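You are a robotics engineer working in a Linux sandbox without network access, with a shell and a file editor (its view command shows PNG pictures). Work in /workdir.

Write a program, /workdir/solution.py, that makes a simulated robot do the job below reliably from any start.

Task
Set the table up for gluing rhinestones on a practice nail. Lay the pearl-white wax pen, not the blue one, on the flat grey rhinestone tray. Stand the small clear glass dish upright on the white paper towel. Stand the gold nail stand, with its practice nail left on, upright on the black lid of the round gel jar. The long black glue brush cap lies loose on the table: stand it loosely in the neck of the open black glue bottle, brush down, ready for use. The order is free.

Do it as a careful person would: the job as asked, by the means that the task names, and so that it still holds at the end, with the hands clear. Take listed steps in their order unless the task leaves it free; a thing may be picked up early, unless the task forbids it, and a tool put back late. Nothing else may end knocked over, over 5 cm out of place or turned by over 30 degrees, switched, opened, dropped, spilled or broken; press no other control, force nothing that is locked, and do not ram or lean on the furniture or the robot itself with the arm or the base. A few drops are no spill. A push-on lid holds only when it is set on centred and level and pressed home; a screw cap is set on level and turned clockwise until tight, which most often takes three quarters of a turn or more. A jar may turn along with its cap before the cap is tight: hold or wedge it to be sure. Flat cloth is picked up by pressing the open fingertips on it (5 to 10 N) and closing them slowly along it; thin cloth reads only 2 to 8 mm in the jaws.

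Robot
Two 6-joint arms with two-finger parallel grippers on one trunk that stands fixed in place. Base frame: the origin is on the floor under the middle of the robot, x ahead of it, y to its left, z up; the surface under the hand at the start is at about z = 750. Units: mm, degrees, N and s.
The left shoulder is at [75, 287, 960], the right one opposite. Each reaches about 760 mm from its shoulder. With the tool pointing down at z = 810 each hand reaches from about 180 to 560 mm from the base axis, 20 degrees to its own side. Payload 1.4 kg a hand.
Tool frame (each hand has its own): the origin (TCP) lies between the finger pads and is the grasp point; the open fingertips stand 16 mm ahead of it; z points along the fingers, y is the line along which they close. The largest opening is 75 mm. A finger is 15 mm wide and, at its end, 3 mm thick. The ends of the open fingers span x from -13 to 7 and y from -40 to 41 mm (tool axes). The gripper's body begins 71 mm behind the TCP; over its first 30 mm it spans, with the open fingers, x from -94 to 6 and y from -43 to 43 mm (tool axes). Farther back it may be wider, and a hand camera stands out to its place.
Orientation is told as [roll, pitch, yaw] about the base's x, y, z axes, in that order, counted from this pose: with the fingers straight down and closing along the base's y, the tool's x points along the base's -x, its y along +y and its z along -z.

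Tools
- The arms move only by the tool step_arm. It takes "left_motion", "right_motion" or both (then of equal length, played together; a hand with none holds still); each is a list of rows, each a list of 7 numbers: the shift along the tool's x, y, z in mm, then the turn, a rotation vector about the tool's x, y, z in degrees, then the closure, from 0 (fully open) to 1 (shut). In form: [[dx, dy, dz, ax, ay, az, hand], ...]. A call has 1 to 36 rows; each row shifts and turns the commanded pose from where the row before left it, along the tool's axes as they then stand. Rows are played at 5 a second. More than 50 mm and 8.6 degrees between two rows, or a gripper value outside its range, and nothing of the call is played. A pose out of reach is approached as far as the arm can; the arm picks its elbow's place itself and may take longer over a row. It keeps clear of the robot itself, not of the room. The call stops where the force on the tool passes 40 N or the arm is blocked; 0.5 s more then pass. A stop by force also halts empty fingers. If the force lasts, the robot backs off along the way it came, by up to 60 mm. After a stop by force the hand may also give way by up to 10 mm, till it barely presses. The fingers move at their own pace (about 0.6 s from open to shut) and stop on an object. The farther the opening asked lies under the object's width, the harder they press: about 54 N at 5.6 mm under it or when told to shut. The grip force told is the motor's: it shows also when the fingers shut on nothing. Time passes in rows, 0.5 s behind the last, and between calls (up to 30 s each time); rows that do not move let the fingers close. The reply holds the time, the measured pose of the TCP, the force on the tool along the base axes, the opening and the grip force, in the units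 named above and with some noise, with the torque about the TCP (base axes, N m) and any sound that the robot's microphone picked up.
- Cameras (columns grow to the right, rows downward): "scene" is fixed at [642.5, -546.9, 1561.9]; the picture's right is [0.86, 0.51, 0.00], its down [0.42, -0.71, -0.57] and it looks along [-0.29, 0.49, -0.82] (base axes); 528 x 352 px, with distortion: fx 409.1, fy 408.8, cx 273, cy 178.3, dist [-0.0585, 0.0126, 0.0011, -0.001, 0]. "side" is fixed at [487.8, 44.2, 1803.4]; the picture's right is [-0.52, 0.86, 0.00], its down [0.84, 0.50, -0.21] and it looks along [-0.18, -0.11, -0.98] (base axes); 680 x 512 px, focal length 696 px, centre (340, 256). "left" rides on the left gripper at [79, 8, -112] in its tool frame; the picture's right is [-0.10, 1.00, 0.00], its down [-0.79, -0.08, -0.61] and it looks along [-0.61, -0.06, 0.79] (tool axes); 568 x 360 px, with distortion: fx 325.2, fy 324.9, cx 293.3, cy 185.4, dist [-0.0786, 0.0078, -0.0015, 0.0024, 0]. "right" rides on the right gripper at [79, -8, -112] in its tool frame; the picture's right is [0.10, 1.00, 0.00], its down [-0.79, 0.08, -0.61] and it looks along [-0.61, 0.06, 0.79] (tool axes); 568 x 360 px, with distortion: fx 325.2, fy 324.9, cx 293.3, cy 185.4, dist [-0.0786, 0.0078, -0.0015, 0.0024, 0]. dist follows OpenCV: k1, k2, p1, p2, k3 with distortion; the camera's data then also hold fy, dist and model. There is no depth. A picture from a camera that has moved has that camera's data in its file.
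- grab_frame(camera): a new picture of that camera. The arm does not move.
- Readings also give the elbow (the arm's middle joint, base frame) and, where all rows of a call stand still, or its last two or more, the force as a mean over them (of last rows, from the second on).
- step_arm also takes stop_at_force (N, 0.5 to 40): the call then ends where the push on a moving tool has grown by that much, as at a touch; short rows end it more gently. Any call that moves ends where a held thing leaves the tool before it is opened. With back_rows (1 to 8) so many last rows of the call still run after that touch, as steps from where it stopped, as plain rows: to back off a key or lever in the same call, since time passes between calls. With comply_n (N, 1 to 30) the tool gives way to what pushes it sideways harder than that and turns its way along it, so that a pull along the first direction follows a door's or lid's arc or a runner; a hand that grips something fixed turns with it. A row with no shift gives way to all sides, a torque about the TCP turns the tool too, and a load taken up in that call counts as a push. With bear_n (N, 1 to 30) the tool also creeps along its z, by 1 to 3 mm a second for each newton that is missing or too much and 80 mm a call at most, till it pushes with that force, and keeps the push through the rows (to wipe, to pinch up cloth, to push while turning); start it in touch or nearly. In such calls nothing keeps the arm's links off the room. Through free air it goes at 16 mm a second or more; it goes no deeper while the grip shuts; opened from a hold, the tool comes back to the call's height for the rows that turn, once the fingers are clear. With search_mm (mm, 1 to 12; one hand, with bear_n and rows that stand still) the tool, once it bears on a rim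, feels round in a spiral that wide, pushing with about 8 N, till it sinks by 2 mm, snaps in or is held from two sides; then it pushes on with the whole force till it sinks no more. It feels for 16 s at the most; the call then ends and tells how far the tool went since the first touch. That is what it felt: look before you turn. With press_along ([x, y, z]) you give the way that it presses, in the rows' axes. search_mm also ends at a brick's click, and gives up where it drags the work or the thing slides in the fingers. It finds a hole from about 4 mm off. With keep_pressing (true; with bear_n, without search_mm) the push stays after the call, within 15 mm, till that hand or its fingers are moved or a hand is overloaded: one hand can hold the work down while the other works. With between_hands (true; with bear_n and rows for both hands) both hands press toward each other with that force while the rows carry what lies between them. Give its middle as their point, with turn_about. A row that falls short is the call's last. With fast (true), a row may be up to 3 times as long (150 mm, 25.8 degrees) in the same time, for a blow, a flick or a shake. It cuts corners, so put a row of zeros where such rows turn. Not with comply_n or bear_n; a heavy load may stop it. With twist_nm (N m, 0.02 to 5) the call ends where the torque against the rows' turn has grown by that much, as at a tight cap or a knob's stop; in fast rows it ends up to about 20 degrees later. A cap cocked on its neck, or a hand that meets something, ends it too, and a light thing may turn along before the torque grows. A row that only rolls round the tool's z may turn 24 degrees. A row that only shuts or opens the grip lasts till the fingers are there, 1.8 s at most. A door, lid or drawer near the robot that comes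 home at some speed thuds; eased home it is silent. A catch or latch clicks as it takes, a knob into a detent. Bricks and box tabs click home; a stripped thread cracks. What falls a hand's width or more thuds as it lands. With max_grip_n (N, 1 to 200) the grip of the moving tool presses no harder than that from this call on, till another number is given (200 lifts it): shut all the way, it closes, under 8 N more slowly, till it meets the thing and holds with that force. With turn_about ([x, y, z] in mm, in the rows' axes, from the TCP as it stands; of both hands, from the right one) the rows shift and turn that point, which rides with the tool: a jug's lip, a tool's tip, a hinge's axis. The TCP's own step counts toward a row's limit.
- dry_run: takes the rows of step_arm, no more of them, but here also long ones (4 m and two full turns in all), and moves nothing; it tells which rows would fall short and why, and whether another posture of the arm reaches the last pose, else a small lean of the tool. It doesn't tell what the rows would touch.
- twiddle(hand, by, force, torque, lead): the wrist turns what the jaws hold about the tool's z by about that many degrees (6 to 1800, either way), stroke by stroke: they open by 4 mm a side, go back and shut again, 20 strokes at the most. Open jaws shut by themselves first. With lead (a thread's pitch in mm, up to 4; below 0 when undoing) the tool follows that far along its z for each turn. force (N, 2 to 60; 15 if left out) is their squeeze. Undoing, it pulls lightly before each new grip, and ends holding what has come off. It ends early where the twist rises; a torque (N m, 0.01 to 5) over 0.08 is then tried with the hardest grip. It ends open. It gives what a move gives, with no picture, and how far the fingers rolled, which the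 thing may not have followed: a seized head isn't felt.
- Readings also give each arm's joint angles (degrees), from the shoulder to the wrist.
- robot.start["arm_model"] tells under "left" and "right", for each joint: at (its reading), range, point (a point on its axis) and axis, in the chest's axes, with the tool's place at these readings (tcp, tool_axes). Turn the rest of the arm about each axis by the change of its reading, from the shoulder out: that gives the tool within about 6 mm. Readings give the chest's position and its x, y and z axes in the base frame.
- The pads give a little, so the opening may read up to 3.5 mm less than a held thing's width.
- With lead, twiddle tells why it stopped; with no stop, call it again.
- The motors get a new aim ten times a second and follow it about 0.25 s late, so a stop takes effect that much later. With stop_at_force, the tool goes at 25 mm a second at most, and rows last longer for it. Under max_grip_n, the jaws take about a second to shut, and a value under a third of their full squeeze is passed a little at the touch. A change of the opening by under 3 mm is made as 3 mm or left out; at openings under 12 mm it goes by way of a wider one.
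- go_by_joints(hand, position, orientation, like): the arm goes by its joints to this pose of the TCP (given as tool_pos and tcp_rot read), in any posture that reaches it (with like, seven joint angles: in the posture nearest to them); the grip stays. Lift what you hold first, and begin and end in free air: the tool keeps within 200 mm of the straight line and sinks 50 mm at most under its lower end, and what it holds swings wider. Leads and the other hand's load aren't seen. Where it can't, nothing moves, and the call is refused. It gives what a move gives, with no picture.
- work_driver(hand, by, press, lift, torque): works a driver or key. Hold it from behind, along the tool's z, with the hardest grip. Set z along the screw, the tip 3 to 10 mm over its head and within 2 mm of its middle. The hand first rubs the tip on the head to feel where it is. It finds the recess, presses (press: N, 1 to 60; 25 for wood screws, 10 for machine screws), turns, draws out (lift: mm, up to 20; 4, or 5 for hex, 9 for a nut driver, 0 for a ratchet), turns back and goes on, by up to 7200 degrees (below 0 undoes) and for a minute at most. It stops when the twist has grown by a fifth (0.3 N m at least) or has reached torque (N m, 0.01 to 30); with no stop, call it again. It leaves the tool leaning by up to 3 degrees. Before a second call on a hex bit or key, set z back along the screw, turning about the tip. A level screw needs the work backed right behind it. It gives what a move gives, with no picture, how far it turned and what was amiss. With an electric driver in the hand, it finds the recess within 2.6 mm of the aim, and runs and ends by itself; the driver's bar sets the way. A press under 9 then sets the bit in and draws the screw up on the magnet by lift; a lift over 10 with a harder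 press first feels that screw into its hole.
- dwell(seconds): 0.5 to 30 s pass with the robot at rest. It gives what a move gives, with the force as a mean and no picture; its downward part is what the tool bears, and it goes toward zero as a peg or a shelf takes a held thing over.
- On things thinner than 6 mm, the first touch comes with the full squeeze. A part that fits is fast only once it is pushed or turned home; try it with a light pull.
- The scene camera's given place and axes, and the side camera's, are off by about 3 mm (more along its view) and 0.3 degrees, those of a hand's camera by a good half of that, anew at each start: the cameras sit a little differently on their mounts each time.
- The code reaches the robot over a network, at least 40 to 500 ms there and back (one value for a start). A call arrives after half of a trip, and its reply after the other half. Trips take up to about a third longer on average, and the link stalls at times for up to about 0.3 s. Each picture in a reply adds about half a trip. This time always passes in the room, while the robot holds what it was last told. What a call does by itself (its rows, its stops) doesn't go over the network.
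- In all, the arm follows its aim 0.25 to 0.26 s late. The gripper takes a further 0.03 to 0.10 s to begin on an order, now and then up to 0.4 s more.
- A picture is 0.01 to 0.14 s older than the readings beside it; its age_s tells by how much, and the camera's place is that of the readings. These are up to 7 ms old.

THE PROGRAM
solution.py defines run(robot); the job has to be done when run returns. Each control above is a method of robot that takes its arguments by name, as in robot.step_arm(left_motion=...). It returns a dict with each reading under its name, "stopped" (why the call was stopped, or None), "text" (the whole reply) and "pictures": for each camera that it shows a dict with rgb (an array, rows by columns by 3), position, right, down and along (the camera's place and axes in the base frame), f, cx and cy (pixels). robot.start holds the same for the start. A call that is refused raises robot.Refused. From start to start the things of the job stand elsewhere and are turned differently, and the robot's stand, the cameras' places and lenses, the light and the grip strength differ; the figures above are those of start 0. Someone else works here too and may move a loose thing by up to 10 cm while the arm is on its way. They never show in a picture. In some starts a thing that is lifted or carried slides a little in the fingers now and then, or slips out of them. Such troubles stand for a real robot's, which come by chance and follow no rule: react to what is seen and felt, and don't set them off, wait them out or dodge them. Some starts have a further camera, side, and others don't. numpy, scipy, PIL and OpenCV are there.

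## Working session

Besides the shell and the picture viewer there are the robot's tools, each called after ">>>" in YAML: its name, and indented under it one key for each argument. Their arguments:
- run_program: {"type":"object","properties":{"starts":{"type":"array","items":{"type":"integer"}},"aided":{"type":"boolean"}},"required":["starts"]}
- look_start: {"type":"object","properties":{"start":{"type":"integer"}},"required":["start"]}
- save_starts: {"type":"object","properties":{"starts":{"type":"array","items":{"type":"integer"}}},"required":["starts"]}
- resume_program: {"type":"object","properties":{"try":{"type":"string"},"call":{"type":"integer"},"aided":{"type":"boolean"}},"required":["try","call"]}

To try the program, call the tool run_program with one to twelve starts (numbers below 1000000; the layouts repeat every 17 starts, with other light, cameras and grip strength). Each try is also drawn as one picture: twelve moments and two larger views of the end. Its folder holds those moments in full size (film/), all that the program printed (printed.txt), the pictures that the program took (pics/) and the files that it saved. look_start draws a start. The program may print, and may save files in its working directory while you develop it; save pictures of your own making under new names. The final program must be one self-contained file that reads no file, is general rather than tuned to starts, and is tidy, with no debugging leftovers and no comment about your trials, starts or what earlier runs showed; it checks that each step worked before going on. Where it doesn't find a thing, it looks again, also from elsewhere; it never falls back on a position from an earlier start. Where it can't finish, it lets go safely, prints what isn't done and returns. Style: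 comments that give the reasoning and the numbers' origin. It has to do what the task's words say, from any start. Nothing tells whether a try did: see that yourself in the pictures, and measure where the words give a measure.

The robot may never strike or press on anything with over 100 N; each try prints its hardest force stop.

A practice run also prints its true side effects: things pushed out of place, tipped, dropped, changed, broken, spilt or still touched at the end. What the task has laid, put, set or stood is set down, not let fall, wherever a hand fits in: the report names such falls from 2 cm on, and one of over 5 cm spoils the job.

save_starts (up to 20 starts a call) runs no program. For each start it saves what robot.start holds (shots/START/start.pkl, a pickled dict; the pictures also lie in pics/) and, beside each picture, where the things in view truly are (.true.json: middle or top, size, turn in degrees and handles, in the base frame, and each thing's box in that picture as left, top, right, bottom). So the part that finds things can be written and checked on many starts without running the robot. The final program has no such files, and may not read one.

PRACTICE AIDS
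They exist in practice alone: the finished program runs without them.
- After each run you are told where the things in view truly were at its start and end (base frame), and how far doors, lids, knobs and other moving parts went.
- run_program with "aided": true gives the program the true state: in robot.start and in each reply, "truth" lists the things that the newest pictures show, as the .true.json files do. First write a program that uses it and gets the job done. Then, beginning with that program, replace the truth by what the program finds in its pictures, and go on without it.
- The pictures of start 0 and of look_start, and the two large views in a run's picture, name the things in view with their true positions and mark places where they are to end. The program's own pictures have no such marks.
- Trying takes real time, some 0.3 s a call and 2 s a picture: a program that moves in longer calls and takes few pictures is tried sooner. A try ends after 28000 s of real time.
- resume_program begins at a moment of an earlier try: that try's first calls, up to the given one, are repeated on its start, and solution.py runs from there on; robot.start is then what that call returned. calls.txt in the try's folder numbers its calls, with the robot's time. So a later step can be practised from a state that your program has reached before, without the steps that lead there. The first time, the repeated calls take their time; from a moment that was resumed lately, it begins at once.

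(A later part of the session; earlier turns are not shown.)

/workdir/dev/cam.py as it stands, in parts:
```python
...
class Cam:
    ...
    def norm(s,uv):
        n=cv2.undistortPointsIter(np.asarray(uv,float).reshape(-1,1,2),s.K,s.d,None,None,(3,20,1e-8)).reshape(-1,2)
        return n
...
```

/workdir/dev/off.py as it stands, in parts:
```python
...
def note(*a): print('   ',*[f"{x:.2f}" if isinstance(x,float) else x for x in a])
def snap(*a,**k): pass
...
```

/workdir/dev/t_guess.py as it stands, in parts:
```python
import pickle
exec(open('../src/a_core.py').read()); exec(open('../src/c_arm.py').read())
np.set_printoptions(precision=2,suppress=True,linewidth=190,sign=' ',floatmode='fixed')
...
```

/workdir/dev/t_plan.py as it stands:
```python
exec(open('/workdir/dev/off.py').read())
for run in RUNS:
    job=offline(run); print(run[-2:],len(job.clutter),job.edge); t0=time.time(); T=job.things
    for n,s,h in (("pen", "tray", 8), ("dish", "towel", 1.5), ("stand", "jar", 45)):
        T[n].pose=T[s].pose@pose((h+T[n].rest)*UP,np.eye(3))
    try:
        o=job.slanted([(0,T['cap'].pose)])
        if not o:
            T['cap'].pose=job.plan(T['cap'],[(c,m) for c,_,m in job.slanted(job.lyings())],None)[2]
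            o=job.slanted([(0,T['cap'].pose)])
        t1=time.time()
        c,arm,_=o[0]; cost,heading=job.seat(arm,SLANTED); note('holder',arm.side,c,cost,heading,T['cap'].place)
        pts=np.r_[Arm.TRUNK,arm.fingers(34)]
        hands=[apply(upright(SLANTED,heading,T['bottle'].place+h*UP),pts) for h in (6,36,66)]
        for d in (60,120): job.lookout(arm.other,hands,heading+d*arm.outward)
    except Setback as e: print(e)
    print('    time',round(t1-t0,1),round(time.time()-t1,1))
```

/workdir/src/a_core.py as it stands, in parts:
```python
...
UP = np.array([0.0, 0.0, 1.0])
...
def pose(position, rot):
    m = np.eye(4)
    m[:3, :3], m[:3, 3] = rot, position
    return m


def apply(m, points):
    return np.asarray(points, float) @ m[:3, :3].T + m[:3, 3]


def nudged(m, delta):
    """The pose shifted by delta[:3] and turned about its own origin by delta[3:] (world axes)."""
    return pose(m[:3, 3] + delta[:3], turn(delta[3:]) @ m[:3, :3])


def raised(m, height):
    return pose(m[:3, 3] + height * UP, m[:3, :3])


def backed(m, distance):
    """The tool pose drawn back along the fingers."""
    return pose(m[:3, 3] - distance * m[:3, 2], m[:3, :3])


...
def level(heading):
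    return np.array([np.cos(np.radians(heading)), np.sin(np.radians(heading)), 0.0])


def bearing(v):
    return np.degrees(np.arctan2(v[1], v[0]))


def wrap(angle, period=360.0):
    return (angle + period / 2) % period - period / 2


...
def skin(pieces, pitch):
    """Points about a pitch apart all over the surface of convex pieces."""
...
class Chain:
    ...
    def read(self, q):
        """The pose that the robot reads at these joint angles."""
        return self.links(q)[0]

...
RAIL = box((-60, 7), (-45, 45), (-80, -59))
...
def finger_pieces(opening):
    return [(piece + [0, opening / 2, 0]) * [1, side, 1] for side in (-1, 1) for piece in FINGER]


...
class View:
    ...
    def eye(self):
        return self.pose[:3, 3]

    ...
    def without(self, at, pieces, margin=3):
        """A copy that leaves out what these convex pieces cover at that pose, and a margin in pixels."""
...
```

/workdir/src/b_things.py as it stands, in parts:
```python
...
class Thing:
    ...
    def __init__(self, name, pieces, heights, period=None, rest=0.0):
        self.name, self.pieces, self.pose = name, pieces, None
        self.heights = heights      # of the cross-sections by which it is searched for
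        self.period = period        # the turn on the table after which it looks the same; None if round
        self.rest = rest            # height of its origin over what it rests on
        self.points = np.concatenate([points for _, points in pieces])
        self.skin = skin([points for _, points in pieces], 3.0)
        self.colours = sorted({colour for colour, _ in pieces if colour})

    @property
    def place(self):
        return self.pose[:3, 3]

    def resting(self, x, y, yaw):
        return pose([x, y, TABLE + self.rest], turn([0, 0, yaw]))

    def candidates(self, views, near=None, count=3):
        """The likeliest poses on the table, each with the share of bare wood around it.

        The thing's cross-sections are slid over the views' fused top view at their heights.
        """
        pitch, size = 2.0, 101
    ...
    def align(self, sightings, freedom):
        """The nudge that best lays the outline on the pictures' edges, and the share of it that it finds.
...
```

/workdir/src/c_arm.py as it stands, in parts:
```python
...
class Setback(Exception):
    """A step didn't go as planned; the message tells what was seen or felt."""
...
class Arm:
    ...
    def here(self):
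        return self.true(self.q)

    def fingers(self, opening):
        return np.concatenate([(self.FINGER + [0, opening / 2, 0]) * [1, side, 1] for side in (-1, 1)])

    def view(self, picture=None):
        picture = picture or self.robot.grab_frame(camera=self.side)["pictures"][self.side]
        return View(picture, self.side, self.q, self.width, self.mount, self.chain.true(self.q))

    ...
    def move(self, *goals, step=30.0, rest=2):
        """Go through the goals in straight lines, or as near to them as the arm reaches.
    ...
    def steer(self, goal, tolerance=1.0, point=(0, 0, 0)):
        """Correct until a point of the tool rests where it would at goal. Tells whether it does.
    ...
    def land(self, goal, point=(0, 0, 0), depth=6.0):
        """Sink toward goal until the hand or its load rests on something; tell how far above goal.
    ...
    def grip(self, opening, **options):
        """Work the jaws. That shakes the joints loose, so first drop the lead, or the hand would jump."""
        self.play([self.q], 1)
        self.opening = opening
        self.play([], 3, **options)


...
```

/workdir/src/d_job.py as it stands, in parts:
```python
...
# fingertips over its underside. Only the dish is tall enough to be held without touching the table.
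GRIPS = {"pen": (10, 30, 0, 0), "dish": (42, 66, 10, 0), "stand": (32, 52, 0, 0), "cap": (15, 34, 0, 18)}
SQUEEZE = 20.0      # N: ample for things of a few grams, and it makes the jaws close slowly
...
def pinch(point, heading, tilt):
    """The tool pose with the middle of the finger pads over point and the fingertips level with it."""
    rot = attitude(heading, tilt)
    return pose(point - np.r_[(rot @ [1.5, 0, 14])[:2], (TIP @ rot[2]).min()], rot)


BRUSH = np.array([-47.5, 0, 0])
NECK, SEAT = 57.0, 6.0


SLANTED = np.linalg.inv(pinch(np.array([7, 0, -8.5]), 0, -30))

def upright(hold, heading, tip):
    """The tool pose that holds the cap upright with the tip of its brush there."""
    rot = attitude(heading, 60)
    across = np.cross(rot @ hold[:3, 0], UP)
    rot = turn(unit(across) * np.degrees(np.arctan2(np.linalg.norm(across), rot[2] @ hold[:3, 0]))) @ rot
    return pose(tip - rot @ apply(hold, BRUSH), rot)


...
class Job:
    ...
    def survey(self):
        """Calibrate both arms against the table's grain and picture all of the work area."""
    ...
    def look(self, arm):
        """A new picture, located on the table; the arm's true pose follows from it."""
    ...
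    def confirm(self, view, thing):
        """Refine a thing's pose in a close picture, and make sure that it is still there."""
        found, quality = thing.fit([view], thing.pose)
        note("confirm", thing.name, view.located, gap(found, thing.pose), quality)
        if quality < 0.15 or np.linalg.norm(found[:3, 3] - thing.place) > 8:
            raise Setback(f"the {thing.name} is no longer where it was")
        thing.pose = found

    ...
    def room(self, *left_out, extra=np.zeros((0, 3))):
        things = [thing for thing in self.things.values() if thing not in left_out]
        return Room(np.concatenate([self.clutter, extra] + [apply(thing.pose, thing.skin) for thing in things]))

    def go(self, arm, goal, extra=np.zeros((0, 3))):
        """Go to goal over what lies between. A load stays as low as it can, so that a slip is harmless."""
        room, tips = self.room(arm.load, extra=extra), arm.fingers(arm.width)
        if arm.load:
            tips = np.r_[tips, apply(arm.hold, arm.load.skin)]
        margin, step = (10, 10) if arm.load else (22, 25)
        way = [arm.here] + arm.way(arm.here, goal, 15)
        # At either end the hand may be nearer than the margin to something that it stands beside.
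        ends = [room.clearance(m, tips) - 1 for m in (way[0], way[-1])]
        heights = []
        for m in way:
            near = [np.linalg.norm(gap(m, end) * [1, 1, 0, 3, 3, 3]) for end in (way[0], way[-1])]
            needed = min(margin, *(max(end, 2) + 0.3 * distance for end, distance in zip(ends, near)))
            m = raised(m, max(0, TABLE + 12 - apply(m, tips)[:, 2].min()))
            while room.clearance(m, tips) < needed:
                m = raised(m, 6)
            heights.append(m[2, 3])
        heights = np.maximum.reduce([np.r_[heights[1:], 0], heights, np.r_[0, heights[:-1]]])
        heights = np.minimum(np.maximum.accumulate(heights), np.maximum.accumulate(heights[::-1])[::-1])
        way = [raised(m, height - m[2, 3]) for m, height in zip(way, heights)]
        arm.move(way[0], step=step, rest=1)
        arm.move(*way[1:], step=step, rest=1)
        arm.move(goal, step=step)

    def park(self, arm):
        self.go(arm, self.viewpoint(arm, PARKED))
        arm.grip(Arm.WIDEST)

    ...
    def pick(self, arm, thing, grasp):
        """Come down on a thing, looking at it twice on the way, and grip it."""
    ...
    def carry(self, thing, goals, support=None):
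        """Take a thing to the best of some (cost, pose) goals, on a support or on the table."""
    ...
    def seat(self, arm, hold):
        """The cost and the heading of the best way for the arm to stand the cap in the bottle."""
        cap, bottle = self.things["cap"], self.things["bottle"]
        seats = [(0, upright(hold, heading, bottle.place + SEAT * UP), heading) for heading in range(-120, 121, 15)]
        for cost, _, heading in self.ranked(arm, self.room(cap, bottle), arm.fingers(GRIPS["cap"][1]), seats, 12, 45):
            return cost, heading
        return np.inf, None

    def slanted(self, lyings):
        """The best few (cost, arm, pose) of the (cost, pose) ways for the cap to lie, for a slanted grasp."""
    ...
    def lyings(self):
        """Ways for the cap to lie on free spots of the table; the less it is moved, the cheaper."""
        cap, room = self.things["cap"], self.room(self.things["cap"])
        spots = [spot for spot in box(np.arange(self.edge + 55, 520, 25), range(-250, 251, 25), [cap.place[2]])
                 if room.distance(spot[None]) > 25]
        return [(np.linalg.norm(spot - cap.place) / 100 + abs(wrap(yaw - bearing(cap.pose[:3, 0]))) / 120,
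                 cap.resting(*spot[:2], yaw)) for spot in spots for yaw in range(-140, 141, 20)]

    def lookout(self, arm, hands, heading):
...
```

View /workdir/v/b.png

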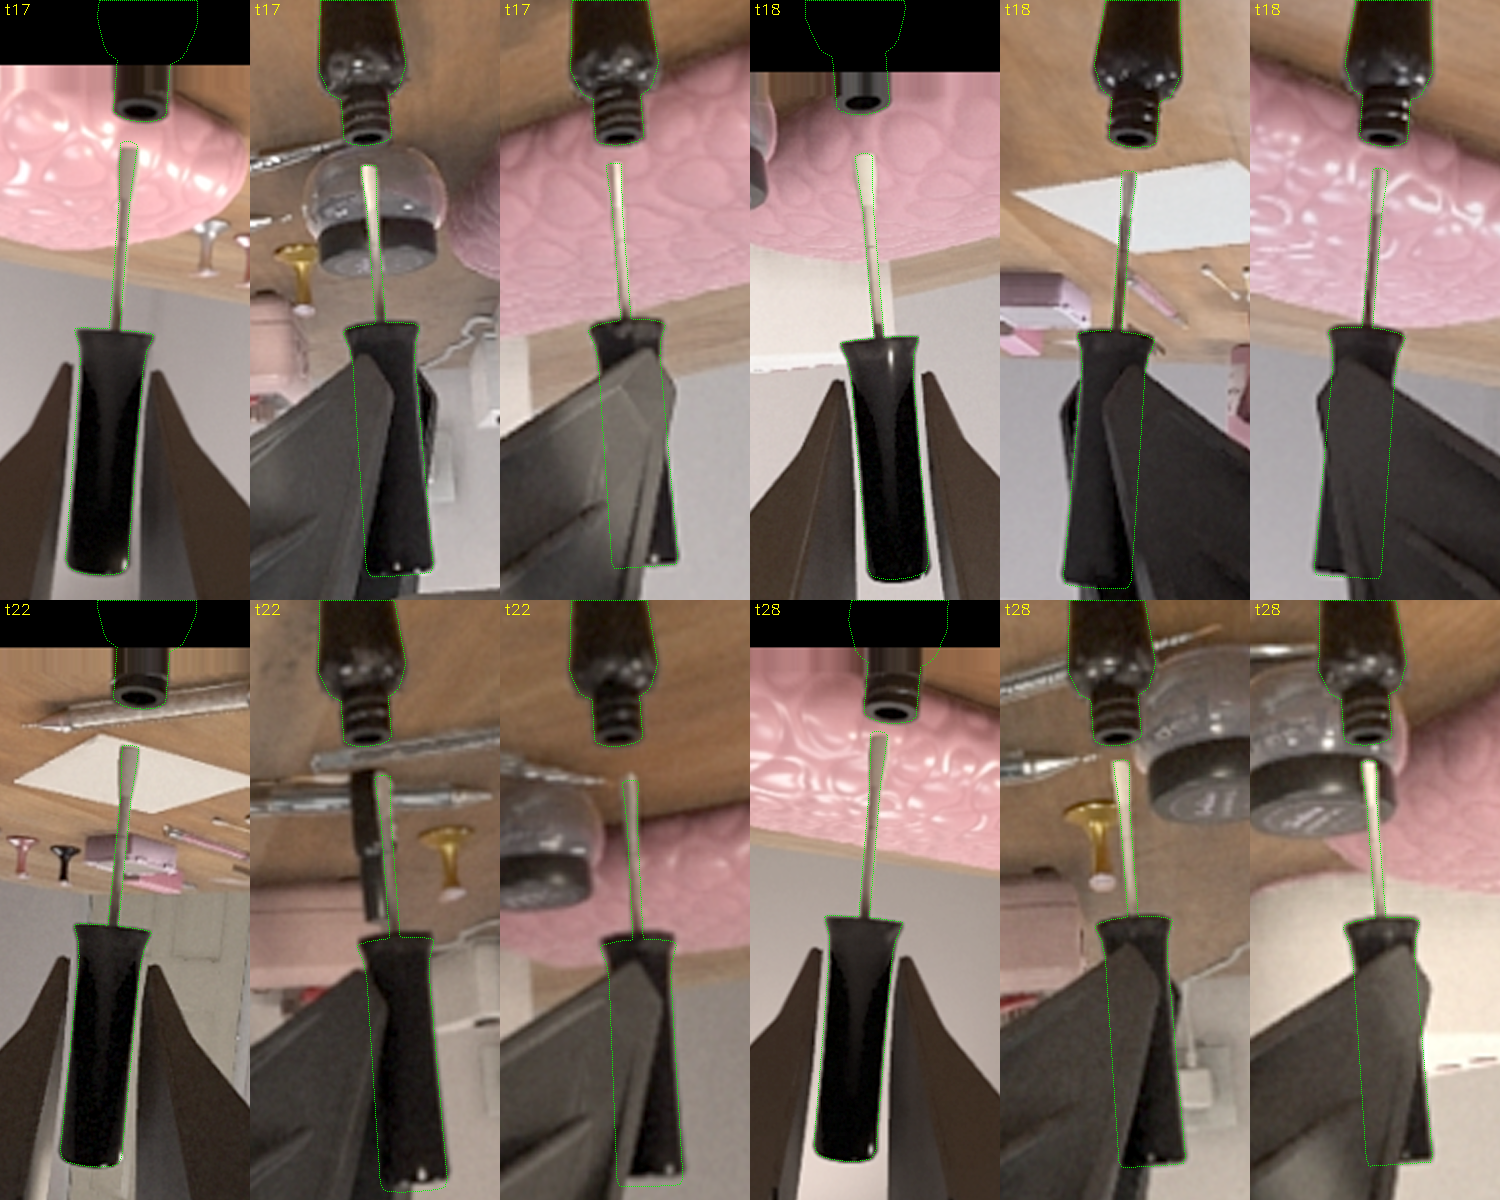

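```bash
cd /workdir && python - <<'EOF'
s=open('src/d_job.py').read()
s=s.replace("NECK, SEAT = 57.0, 6.0","COLLAR = np.array([-7.2, 0, 0])\nNECK, SEAT = 56.2, 6.0")
s=s.replace('''SLANTED = np.linalg.inv(pinch(np.array([7, 0, -8.5]), 0, -30))''','''SLANTED = np.linalg.inv(pinch(np.array([6, 0, -8.5]), 0, -30))''')
s=s.replace('"cap": (15, 34, 0, 18)','"cap": (18, 36, 0, 18)')
s=s.replace('''    def go(self, arm, goal, extra=np.zeros((0, 3))):''','''    def go(self, arm, goal):''').replace("self.room(arm.load, extra=extra)","self.room(arm.load, arm.other.load, extra=apply(arm.other.here, arm.other.hand))")
s=s.replace('''        return [(np.linalg.norm(spot - cap.place) / 100 + abs(wrap(yaw - bearing(cap.pose[:3, 0]))) / 120,
                 cap.resting(*spot[:2], yaw)) for spot in spots for yaw in range(-140, 141, 20)]
''','''

        def handy(spot, yaw):       # the wrist's limit, fitted to the kinematics: the farther out, the more across
            offsets = [(spot - arm.chain.points[0])[:2] for arm in self.arms]
            return any(np.linalg.norm(d) < min(270 + wrap(yaw - bearing(d)) ** 2 / 42, 470) for d in offsets)

        return [(np.linalg.norm(spot - cap.place) / 100 + abs(wrap(yaw - bearing(cap.pose[:3, 0]))) / 120,
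                 cap.resting(*spot[:2], yaw)) for spot in spots for yaw in range(-140, 141, 10) if handy(spot, yaw)]
'''[1:])
s+='''
    def check_hold(self, arm):
        """Find where the cap now sits between the fingers, in the hand's own picture, and return that."""
        cap, bottle = self.things["cap"], self.things["bottle"]
        view = arm.view()
        view.pose, at = arm.here @ arm.mount, arm.here @ arm.hold
        side = arm.here[:3, 1]
        freedom = np.c_[[0.7 * side, 1.5 * np.cross(side, UP), 5 * UP], np.zeros((3, 3))]
        nudge, quality = cap.align([(view.without(bottle.pose, bottle.shape), at)], freedom)
        note("hold", nudge, quality)
        if quality < 0.15:
            raise Setback("the cap doesn't show between the fingers as it should")
        arm.hold = np.linalg.inv(arm.here) @ nudged(at, nudge)
        snap(view)
        return view

    def gauge(self, arm):
        """Measure the held cap against the bottle, from the front by one hand and from the side by the other."""
        cap, bottle = self.things["cap"], self.things["bottle"]
        views = [self.look(arm.other).without(arm.here, finger_pieces(arm.width) + [RAIL], 2), self.check_hold(arm)]
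        at, sightings = arm.here @ arm.hold, []
        for view in views:
            # A camera's own error shifts the bottle and the cap alike, so the bottle tells what it is.
            shift, quality = bottle.align([(view.without(at, cap.shape[:4], 2), bottle.pose)],
                                          np.c_[2.5 * view.pose[:3, :2].T, np.zeros((2, 3))])
            note("  bottle", shift[:3], quality)
            if quality < 0.1:
                raise Setback("the bottle doesn't show where it stood")
            sightings.append((view.without(nudged(bottle.pose, shift), bottle.shape, 2), nudged(at, shift)))
        side = arm.here[:3, 1]
        freedom = np.r_[2.5 * np.eye(6)[:3], [np.r_[0, 0, 0, 2 * side], np.r_[0, 0, 0, 0.5 * np.cross(side, UP)]]]
        nudge, quality = cap.align(sightings, freedom)
        if quality < 0.2:
            raise Setback("the cap doesn't show over the bottle")
        arm.drift[:3] += nudge[:3]
        arm.hold = np.linalg.inv(arm.here) @ nudged(at, nudge)
        note("gauge", nudge, quality, "tip", apply(arm.here @ arm.hold, BRUSH) - bottle.place, "axis", 57.3 * (arm.here @ arm.hold)[:2, 0])

    def insert(self, arm, heading):
        """Feed the brush through the neck, whose bore leaves it about 1 mm all round, and seat the cap."""
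        bottle = self.things["bottle"]

        def over(height):
            return upright(arm.hold, heading, bottle.place + height * UP)

        def centre(height, point, tolerance):
            for _ in range(4):
                self.gauge(arm)
                miss = arm.miss(over(height), apply(arm.hold, point))
                if np.linalg.norm(miss[:2]) < tolerance and abs(miss[2]) < 2:
                    return
                note("steer", arm.steer(over(height), 0.7 * tolerance, apply(arm.hold, point)))

        for _ in range(4):
            centre(NECK + 3, BRUSH, 0.5)
            if arm.land(over(NECK - 12), apply(arm.hold, BRUSH), 0) < 6:
                break
            arm.move(raised(arm.here, 10), step=4)
        else:
            raise Setback("the brush doesn't go into the neck")
        self.gauge(arm)
        arm.land(over(NECK - 36), apply(arm.hold, COLLAR), 0)
        centre(NECK - 37, COLLAR, 0.6)
        note("seated", arm.land(over(SEAT), apply(arm.hold, COLLAR)))
        self.gauge(arm)

    def stand_cap(self):
        cap, bottle = self.things["cap"], self.things["bottle"]
        if not self.slanted([(0, cap.pose)]):
            arm = self.carry(cap, [(cost, lying) for cost, _, lying in self.slanted(self.lyings())])
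            self.confirm(self.look(arm), cap)
            self.park(arm)
        options = self.slanted([(0, cap.pose)])
        if not options:
            raise Setback("the cap doesn't lie so that a hand can stand it up")
        arm = options[0][1]
        heading = self.seat(arm, SLANTED)[1]
        note("holder", arm.side, heading)
        hands = [apply(upright(SLANTED, heading, bottle.place + height * UP), arm.hand) for height in (SEAT, 35, NECK + 8)]
        lookout = self.lookout(arm.other, hands, heading + 110 * arm.outward)
        self.pick(arm, cap, cap.pose @ np.linalg.inv(SLANTED))
        self.go(arm, upright(arm.hold, heading, bottle.place + (NECK + 16) * UP - 45 * level(heading)))
        self.check_hold(arm)
        self.go(arm.other, lookout)
        self.confirm(self.look(arm.other), bottle)
        arm.move(upright(arm.hold, heading, bottle.place + (NECK + 14) * UP), step=8)
        arm.move(upright(arm.hold, heading, bottle.place + (NECK + 7) * UP), step=4)
        self.insert(arm, heading)
        arm.grip(arm.width + 4)
        cap.pose, arm.load = arm.here @ arm.hold, None
        self.look(arm.other)
        arm.grip(50)
        arm.move(backed(arm.here, 45), step=6)
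        self.look(arm.other)
        self.look(arm)
        self.park(arm)
        self.park(arm.other)
'''
open('src/d_job.py','w').write(s)
s=open('src/c_arm.py').read()
s=s.replace('''    def view(self, picture=None):''','''    @property
    def hand(self):
        return np.r_[self.TRUNK, self.fingers(self.width)]

    def view(self, picture=None):''')
open('src/c_arm.py','w').write(s)
s=open('src/b_things.py').read()
s=s.replace('''        self.points = np.concatenate([points for _, points in pieces])
        self.skin = skin([points for _, points in pieces], 3.0)
''','''        self.shape = [points for _, points in pieces]
        self.points, self.skin = np.concatenate(self.shape), skin(self.shape, 3.0)
''')
open('src/b_things.py','w').write(s)
EOF
cat > dev/e6.py <<'EOF'
def experiment(robot, keep):
    job = Job(robot); job.survey(); job.stand_cap()
EOF
./build.sh dev/e6.py; (time python dev/t_plan.py | grep -v lookout) 2>&1 | head -60
```

```text
1331 solution.py
17 121959 266.0
    plan cap 3.87 right [-1.32 16.00  0.00] [160.00  -0.00 180.00]
    holder right 0.66 0.28 30 [ 321.00 -100.00  758.50]
    time 15.4 1.0
18 126768 222.0
    plan cap 4.73 right [-1.15 24.00  0.00] [-150.00   -0.00  180.00]
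    holder left 1.21 0.28 -45 [ 327.00   25.00  758.50]
    time 11.8 0.9
19 126323 270.0
    plan cap 2.96 right [-0.50  8.00  0.00] [-140.00   -0.00 -180.00]
    holder left 1.33 0.29 -45 [ 375.00    0.00  758.50]
    time 11.9 0.7
20 124435 270.0
    plan cap 4.17 right [-1.37  8.00 -0.00] [-130.00   -0.00 -180.00]
    holder left 1.35 0.28 -45 [ 400.00    0.00  758.50]
    time 15.4 0.9
21 117926 270.0
    plan cap 3.25 right [-2.67 -0.00  0.00] [ -90.00   -0.00 -180.00]
    holder right 0.65 0.29 15 [ 325.00 -125.00  758.50]
    time 10.8 1.1
22 114131 314.0
    plan cap 5.42 left [-1.49 16.00  0.00] [-120.00   -0.00 -180.00]
    holder left 1.99 0.28 -45 [ 444.00   50.00  758.50]
    time 14.2 0.8
23 117033 270.0
    plan cap 2.78 right [-0.85  8.00 -0.00] [-140.00   -0.00 -180.00]
    holder left 1.11 0.28 -45 [ 375.00    0.00  758.50]
    time 11.2 0.8
24 122140 266.0
    plan cap 4.17 right [-0.43  8.00  0.00] [-150.00   -0.00  180.00]
    holder left 1.88 0.28 -45 [ 321.00    0.00  758.50]
    time 13.9 0.7
25 118216 266.0
    plan cap 2.81 right [-1.89 -0.00  0.00] [-140.00   -0.00 -180.00]
    holder left 1.26 0.29 -45 [346.00 -50.00 758.50]
    time 16.9 0.9
26 132806 218.0
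    plan cap 3.36 left [-1.32  8.00  0.00] [160.00  -0.00 180.00]
    holder right 1.03 0.33 15 [ 273.00   25.00  758.50]
    time 20.6 1.3
27 131659 270.0
    plan cap 3.48 right [-0.42  8.00  0.00] [-140.00   -0.00 -180.00]
    holder left 1.55 0.28 -45 [350.00 -50.00 758.50]
    time 10.8 1.0
28 111724 314.0
    plan cap 3.73 right [-1.11  8.00  0.00] [-130.00   -0.00 -180.00]
    holder left 1.44 0.28 -45 [369.00 -50.00 758.50]
    time 10.9 0.9
29 139513 262.0
    plan cap 5.64 right [-0.99  8.00  0.00] [-130.00   -0.00 -180.00]
    holder left 1.46 0.28 -45 [392.00 -25.00 758.50]
    time 12.5 0.8
30 140355 262.0
    plan cap 2.84 right [-1.19  8.00 -0.00] [-130.00   -0.00 -180.00]
    holder left 1.29 0.28 -45 [ 392.00    0.00  758.50]
    time 16.3 1.1
31 129794 266.0
    plan cap 3.86 right [-0.50 16.00  0.00] [-130.00   -0.00 -180.00]
    holder left 1.29 0.29 -45 [ 396.00   25.00  758.50]
    time 12.3 1.0
```

>>> run_program:
  starts: [19,20,21,32]
  aided: true

```text
start 19: the program ran to its end; ended at 305 s after 138 calls; force stops 0; side effects: glue bottle/cap is still touched; picture: runs/012_start19/film.png
truly, at the start (base frame, mm): pearl wax pen middle [343.0, 60.0, 755.0], turned 13.0 degrees; rhinestone tray middle [380.0, 170.0, 754.0], turned 90.0 degrees; dappen dish middle [424.0, 299.0, 764.0], turned -122.0 degrees; paper towel middle [519.0, 161.0, 751.0], its own corners [[556.0, 231.0, 750.0], [556.0, 231.0, 751.0], [591.0, 127.0, 751.0], [591.0, 127.0, 750.0]], 53% lying open; gold nail stand middle [450.0, -320.0, 768.0], turned 90.0 degrees; gel jar lid middle [496.0, -184.0, 789.0], turned 90.0 degrees; glue brush cap middle [418.0, -20.0, 759.0], turned 90.0 degrees; nail glue bottle middle [359.0, -73.0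, 778.0], turned -55.0 degrees; primer brush cap middle [383.0, -225.0, 787.0], turned 98.0 degrees; primer bottle middle [383.0, -225.0, 774.0], turned 98.0 degrees; nail drill handpiece middle [315.0, 247.0, 766.0], turned 90.0 degrees; cotton swab middle [336.0, -229.0, 752.0], turned -168.0 degrees; liner brush middle [424.0, -169.0, 755.0], turned 23.0 degrees; handpiece cradle middle [315.0, 250.0, 761.0], turned 90.0 degrees; blue wax pen middle [383.0, -244.0, 756.0], turned -173.0 degrees; builder gel jar middle [496.0, -184.0, 770.0], turned 90.0 degrees
truly, at the end (base frame, mm): pearl wax pen middle [343.0, 60.0, 755.0], turned 13.0 degrees; rhinestone tray middle [380.0, 170.0, 754.0], turned 90.0 degrees; dappen dish middle [424.0, 299.0, 764.0], turned -122.0 degrees; paper towel middle [519.0, 161.0, 751.0], its own corners [[556.0, 231.0, 750.0], [556.0, 231.0, 751.0], [591.0, 127.0, 751.0], [591.0, 127.0, 750.0]], 53% lying open; gold nail stand middle [450.0, -320.0, 768.0], turned 90.0 degrees; gel jar lid middle [496.0, -184.0, 789.0], turned 90.0 degrees; glue brush cap middle [318.0, -83.0, 870.0], turned 118.0 degrees; nail glue bottle middle [359.0, -73.0, 778.0], turned -55.0 degrees; large clear rhinestone middle [389.0, 143.0, 755.0], turned 127.0 degrees; primer brush cap middle [383.0, -225.0, 787.0], turned 98.0 degrees; liner brush middle [424.0, -169.0, 755.0], turned 23.0 degrees; large blue rhinestone middle [367.0, 186.0, 755.0], turned -11.0 degrees; primer bottle middle [383.0, -225.0, 774.0], turned 98.0 degrees; cotton swab middle [336.0, -229.0, 752.0], turned -168.0 degrees; blue wax pen middle [383.0, -244.0, 756.0], turned -173.0 degrees; coiled cord middle [255.0, -139.0, 678.0]
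truly, parts that move: sanding band turns from 0 (shut) to 360 (open) degrees: -0 at the start, -0 to -0 on the way, -0 at the end; direction slider slides from 0 (shut) to 14 (open) mm: 0 at the start, 0 to 0 on the way, 0 at the end; drill power switch turns from -13 (shut) to 13 (open) degrees: -13 at the start, -13 to -13 on the way, -13 at the end; speed dial turns from 0 (shut) to 270 (open) degrees: 0 at the start, 0 to 0 on the way, 0 at the end
Traceback (most recent call last):
  File "solution.py", line 1321, in run
    try: experiment(robot, keep)
         ~~~~~~~~~~^^^^^^^^^^^^^
  File "solution.py", line 1331, in experiment
    job = Job(robot); job.survey(); job.stand_cap()
                                    ~~~~~~~~~~~~~^^
  File "solution.py", line 1280, in stand_cap
    arm.move(upright(arm.hold, heading, bottle.place + (NECK + 14) * UP), step=8)
    ~~~~~~~~^^^^^^^^^^^^^^^^^^^^^^^^^^^^^^^^^^^^^^^^^^^^^^^^^^^^^^^^^^^^^^^^^^^^^
  File "solution.py", line 812, in move
    self.play(aims, rest)
    ~~~~~~~~~^^^^^^^^^^^^
  File "solution.py", line 796, in play
    raise Setback(f"the {self.side} arm was stopped: {reply['stopped'] or 'out of reach'}")
<run_path>.Setback: the right arm was stopped: out of reach
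real 422 cpu 84 calls 138

start 20: the program ran to its end; ended at 401 s after 209 calls; force stops 0; side effects: none; picture: runs/012_start20/film.png
truly, at the start (base frame, mm): pearl wax pen middle [428.0, 31.0, 755.0], turned 174.0 degrees; rhinestone tray middle [379.0, 147.0, 754.0], turned 81.0 degrees; dappen dish middle [338.0, 377.0, 764.0], turned 126.0 degrees; paper towel middle [519.0, 161.0, 751.0], its own corners [[556.0, 231.0, 750.0], [556.0, 231.0, 751.0], [591.0, 127.0, 751.0], [591.0, 127.0, 750.0]], 53% lying open; gold nail stand middle [450.0, -320.0, 768.0], turned 90.0 degrees; gel jar lid middle [496.0, -184.0, 789.0], turned 90.0 degrees; glue brush cap middle [418.0, -20.0, 759.0], turned 90.0 degrees; nail glue bottle middle [472.0, -76.0, 778.0], turned -97.0 degrees; primer brush cap middle [383.0, -225.0, 787.0], turned 98.0 degrees; nail drill handpiece middle [315.0, 247.0, 766.0], turned 90.0 degrees; large blue rhinestone middle [369.0, 165.0, 755.0], turned -20.0 degrees; handpiece cradle middle [315.0, 250.0, 761.0], turned 90.0 degrees; primer bottle middle [383.0, -225.0, 774.0], turned 98.0 degrees; liner brush middle [424.0, -169.0, 755.0], turned 23.0 degrees; cotton swab middle [336.0, -229.0, 752.0], turned -168.0 degrees; blue wax pen middle [383.0, -244.0, 756.0], turned -173.0 degrees
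truly, at the end (base frame, mm): pearl wax pen middle [428.0, 31.0, 755.0], turned 174.0 degrees; rhinestone tray middle [379.0, 147.0, 754.0], turned 81.0 degrees; dappen dish middle [338.0, 377.0, 764.0], turned 126.0 degrees; paper towel middle [519.0, 161.0, 751.0], its own corners [[556.0, 231.0, 750.0], [556.0, 231.0, 751.0], [591.0, 127.0, 751.0], [591.0, 127.0, 750.0]], 53% lying open; gold nail stand middle [450.0, -320.0, 768.0], turned 90.0 degrees; gel jar lid middle [496.0, -184.0, 789.0], turned 90.0 degrees; glue brush cap middle [475.0, -79.0, 814.0], turned 66.0 degrees; nail glue bottle middle [472.0, -76.0, 778.0], turned -97.0 degrees; direction slider middle [353.0, -440.0, 825.0], slid to 0.0 (shut 0.0, open 14.0); nail drill handpiece middle [315.0, 247.0, 766.0], turned 90.0 degrees; drill power switch middle [394.0, -432.0, 822.0], turned to -13.0 degrees (shut -13.0, open 13.0); primer brush cap middle [383.0, -225.0, 787.0], turned 98.0 degrees; handpiece cradle middle [315.0, 250.0, 761.0], turned 90.0 degrees; cherry brush cap middle [415.0, 385.0, 789.0], turned 76.0 degrees; cotton swab middle [336.0, -229.0, 752.0], turned -168.0 degrees; primer bottle middle [383.0, -225.0, 774.0], turned 98.0 degrees
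truly, parts that move: sanding band turns from 0 (shut) to 360 (open) degrees: -0 at the start, -0 to -0 on the way, -0 at the end; direction slider slides from 0 (shut) to 14 (open) mm: 0 at the start, 0 to 0 on the way, 0 at the end; drill power switch turns from -13 (shut) to 13 (open) degrees: -13 at the start, -13 to -13 on the way, -13 at the end; speed dial turns from 0 (shut) to 270 (open) degrees: 0 at the start, 0 to 0 on the way, 0 at the end
real 556 cpu 90 calls 209

start 21: the program ran to its end; ended at 477 s after 277 calls; force stops 0; side effects: none; picture: runs/012_start21/film.png
truly, at the start (base frame, mm): pearl wax pen middle [397.0, 3.0, 755.0], turned 178.0 degrees; rhinestone tray middle [394.0, 97.0, 754.0], turned -108.0 degrees; dappen dish middle [385.0, 194.0, 764.0], turned -101.0 degrees; paper towel middle [519.0, 110.0, 751.0], its own corners [[556.0, 181.0, 750.0], [556.0, 181.0, 751.0], [591.0, 77.0, 751.0], [591.0, 77.0, 750.0]], 53% lying open; gold nail stand middle [450.0, -370.0, 768.0], turned 90.0 degrees; gel jar lid middle [496.0, -234.0, 789.0], turned 90.0 degrees; glue brush cap middle [417.0, -70.0, 759.0], turned 90.0 degrees; nail glue bottle middle [470.0, -141.0, 778.0], turned 149.0 degrees; primer brush cap middle [383.0, -275.0, 787.0], turned 98.0 degrees; primer bottle middle [383.0, -275.0, 774.0], turned 98.0 degrees; cotton swab middle [336.0, -279.0, 752.0], turned -168.0 degrees; blue wax pen middle [383.0, -294.0, 756.0], turned -173.0 degrees; liner brush middle [424.0, -219.0, 755.0], turned 23.0 degrees; nail drill handpiece middle [315.0, 197.0, 766.0], turned 90.0 degrees; handpiece cradle middle [315.0, 200.0, 761.0], turned 90.0 degrees; practice nail middle [450.0, -370.0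, 786.0], turned 90.0 degrees
truly, at the end (base frame, mm): pearl wax pen middle [397.0, 3.0, 755.0], turned 178.0 degrees; rhinestone tray middle [394.0, 97.0, 754.0], turned -108.0 degrees; dappen dish middle [385.0, 194.0, 764.0], turned -101.0 degrees; paper towel middle [519.0, 110.0, 751.0], its own corners [[556.0, 181.0, 750.0], [556.0, 181.0, 751.0], [591.0, 77.0, 751.0], [591.0, 77.0, 750.0]], 53% lying open; gold nail stand middle [450.0, -370.0, 768.0], turned 90.0 degrees; gel jar lid middle [496.0, -234.0, 789.0], turned 90.0 degrees; glue brush cap middle [475.0, -140.0, 814.0], turned 116.0 degrees; nail glue bottle middle [471.0, -141.0, 778.0], turned 149.0 degrees; sanding band middle [315.0, 281.0, 766.0], turned to -0.0 degrees (shut 0.0, open 360.0); primer brush cap middle [383.0, -275.0, 787.0], turned 98.0 degrees; cherry brush cap middle [415.0, 335.0, 789.0], turned 76.0 degrees; cotton swab middle [336.0, -279.0, 752.0], turned -168.0 degrees; direction slider middle [353.0, -490.0, 825.0], slid to 0.0 (shut 0.0, open 14.0); primer bottle middle [383.0, -275.0, 774.0], turned 98.0 degrees; rose brush cap middle [423.0, 385.0, 789.0], turned 84.0 degrees; blue wax pen middle [383.0, -294.0, 756.0], turned -173.0 degrees
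truly, parts that move: sanding band turns from 0 (shut) to 360 (open) degrees: -0 at the start, -0 to -0 on the way, -0 at the end; direction slider slides from 0 (shut) to 14 (open) mm: 0 at the start, 0 to 0 on the way, 0 at the end; drill power switch turns from -13 (shut) to 13 (open) degrees: -13 at the start, -13 to -13 on the way, -13 at the end; speed dial turns from 0 (shut) to 270 (open) degrees: 0 at the start, 0 to 0 on the way, 0 at the end
real 705 cpu 91 calls 277

start 32: the program ran to its end; ended at 444 s after 273 calls; force stops 0; side effects: none; picture: runs/012_start32/film.png
truly, at the start (base frame, mm): pearl wax pen middle [400.0, 101.0, 755.0], turned -159.0 degrees; rhinestone tray middle [452.0, 215.0, 754.0], turned 84.0 degrees; dappen dish middle [439.0, 365.0, 764.0], turned 149.0 degrees; paper towel middle [569.0, 211.0, 751.0], its own corners [[606.0, 281.0, 750.0], [606.0, 281.0, 751.0], [641.0, 177.0, 751.0], [641.0, 177.0, 750.0]], 53% lying open; gold nail stand middle [500.0, -270.0, 768.0], turned 90.0 degrees; gel jar lid middle [546.0, -134.0, 789.0], turned 90.0 degrees; glue brush cap middle [467.0, 30.0, 759.0], turned 90.0 degrees; nail glue bottle middle [547.0, -30.0, 778.0], turned -74.0 degrees; primer brush cap middle [433.0, -175.0, 787.0], turned 98.0 degrees; nail drill handpiece middle [365.0, 297.0, 766.0], turned 90.0 degrees; handpiece cradle middle [365.0, 300.0, 761.0], turned 90.0 degrees; cotton swab middle [386.0, -179.0, 752.0], turned -168.0 degrees; primer bottle middle [433.0, -175.0, 774.0], turned 98.0 degrees; liner brush middle [474.0, -119.0, 755.0], turned 23.0 degrees; blue wax pen middle [433.0, -194.0, 756.0], turned -173.0 degrees; coiled cord middle [305.0, -89.0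, 678.0]
truly, at the end (base frame, mm): pearl wax pen middle [400.0, 101.0, 755.0], turned -159.0 degrees; rhinestone tray middle [452.0, 215.0, 754.0], turned 84.0 degrees; dappen dish middle [439.0, 365.0, 764.0], turned 149.0 degrees; paper towel middle [569.0, 211.0, 751.0], its own corners [[606.0, 281.0, 750.0], [606.0, 281.0, 751.0], [641.0, 177.0, 751.0], [641.0, 177.0, 750.0]], 53% lying open; gold nail stand middle [500.0, -270.0, 768.0], turned 90.0 degrees; gel jar lid middle [546.0, -134.0, 789.0], turned 90.0 degrees; glue brush cap middle [550.0, -27.0, 810.0], turned 116.0 degrees; nail glue bottle middle [550.0, -27.0, 778.0], turned -73.0 degrees; direction slider middle [403.0, -390.0, 825.0], slid to 0.0 (shut 0.0, open 14.0); nail drill handpiece middle [365.0, 297.0, 766.0], turned 90.0 degrees; sanding band middle [365.0, 381.0, 766.0], turned to -0.0 degrees (shut 0.0, open 360.0); handpiece cradle middle [365.0, 300.0, 761.0], turned 90.0 degrees; drill power switch middle [443.0, -382.0, 822.0], turned to -13.0 degrees (shut -13.0, open 13.0); speed dial middle [442.0, -441.0, 826.0], turned to 0.0 degrees (shut 0.0, open 270.0); nail drill control box middle [425.0, -420.0, 785.0], turned 90.0 degrees; cherry brush cap middle [465.0, 435.0, 789.0], turned 76.0 degrees
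truly, parts that move: sanding band turns from 0 (shut) to 360 (open) degrees: -0 at the start, -0 to -0 on the way, -0 at the end; direction slider slides from 0 (shut) to 14 (open) mm: 0 at the start, 0 to 0 on the way, 0 at the end; drill power switch turns from -13 (shut) to 13 (open) degrees: -13 at the start, -13 to -13 on the way, -13 at the end; speed dial turns from 0 (shut) to 270 (open) degrees: 0 at the start, 0 to 0 on the way, 0 at the end
real 648 cpu 90 calls 273
```

```bash
cd /workdir; ls; ls runs | tail -20; wc -l src/*.py dev/harness.py dev/e6.py; cat build.sh
```

```text
build.sh
dev
pics
runs
shots
solution.py
src
start0
v
008_start28
008_start29
008_start30
008_start31
008_start32
008_start33
009_start18
009_start19
010_start17
010_start18
010_start22
010_start28
011_start17
011_start18
011_start22
011_start28
012_start19
012_start20
012_start21
012_start32
  446 src/a_core.py
  257 src/b_things.py
  204 src/c_arm.py
  384 src/d_job.py
   38 dev/harness.py
    2 dev/e6.py
 1331 total
#!/bin/bash
# usage: build.sh [experiment file]; without one, the final program
cd /workdir
if [ -n "$1" ]; then cat src/[a-d]_*.py dev/harness.py "$1" > solution.py; else cat src/*.py > solution.py; fi
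python -m py_compile solution.py && wc -l solution.py; rm -rf __pycache__
```

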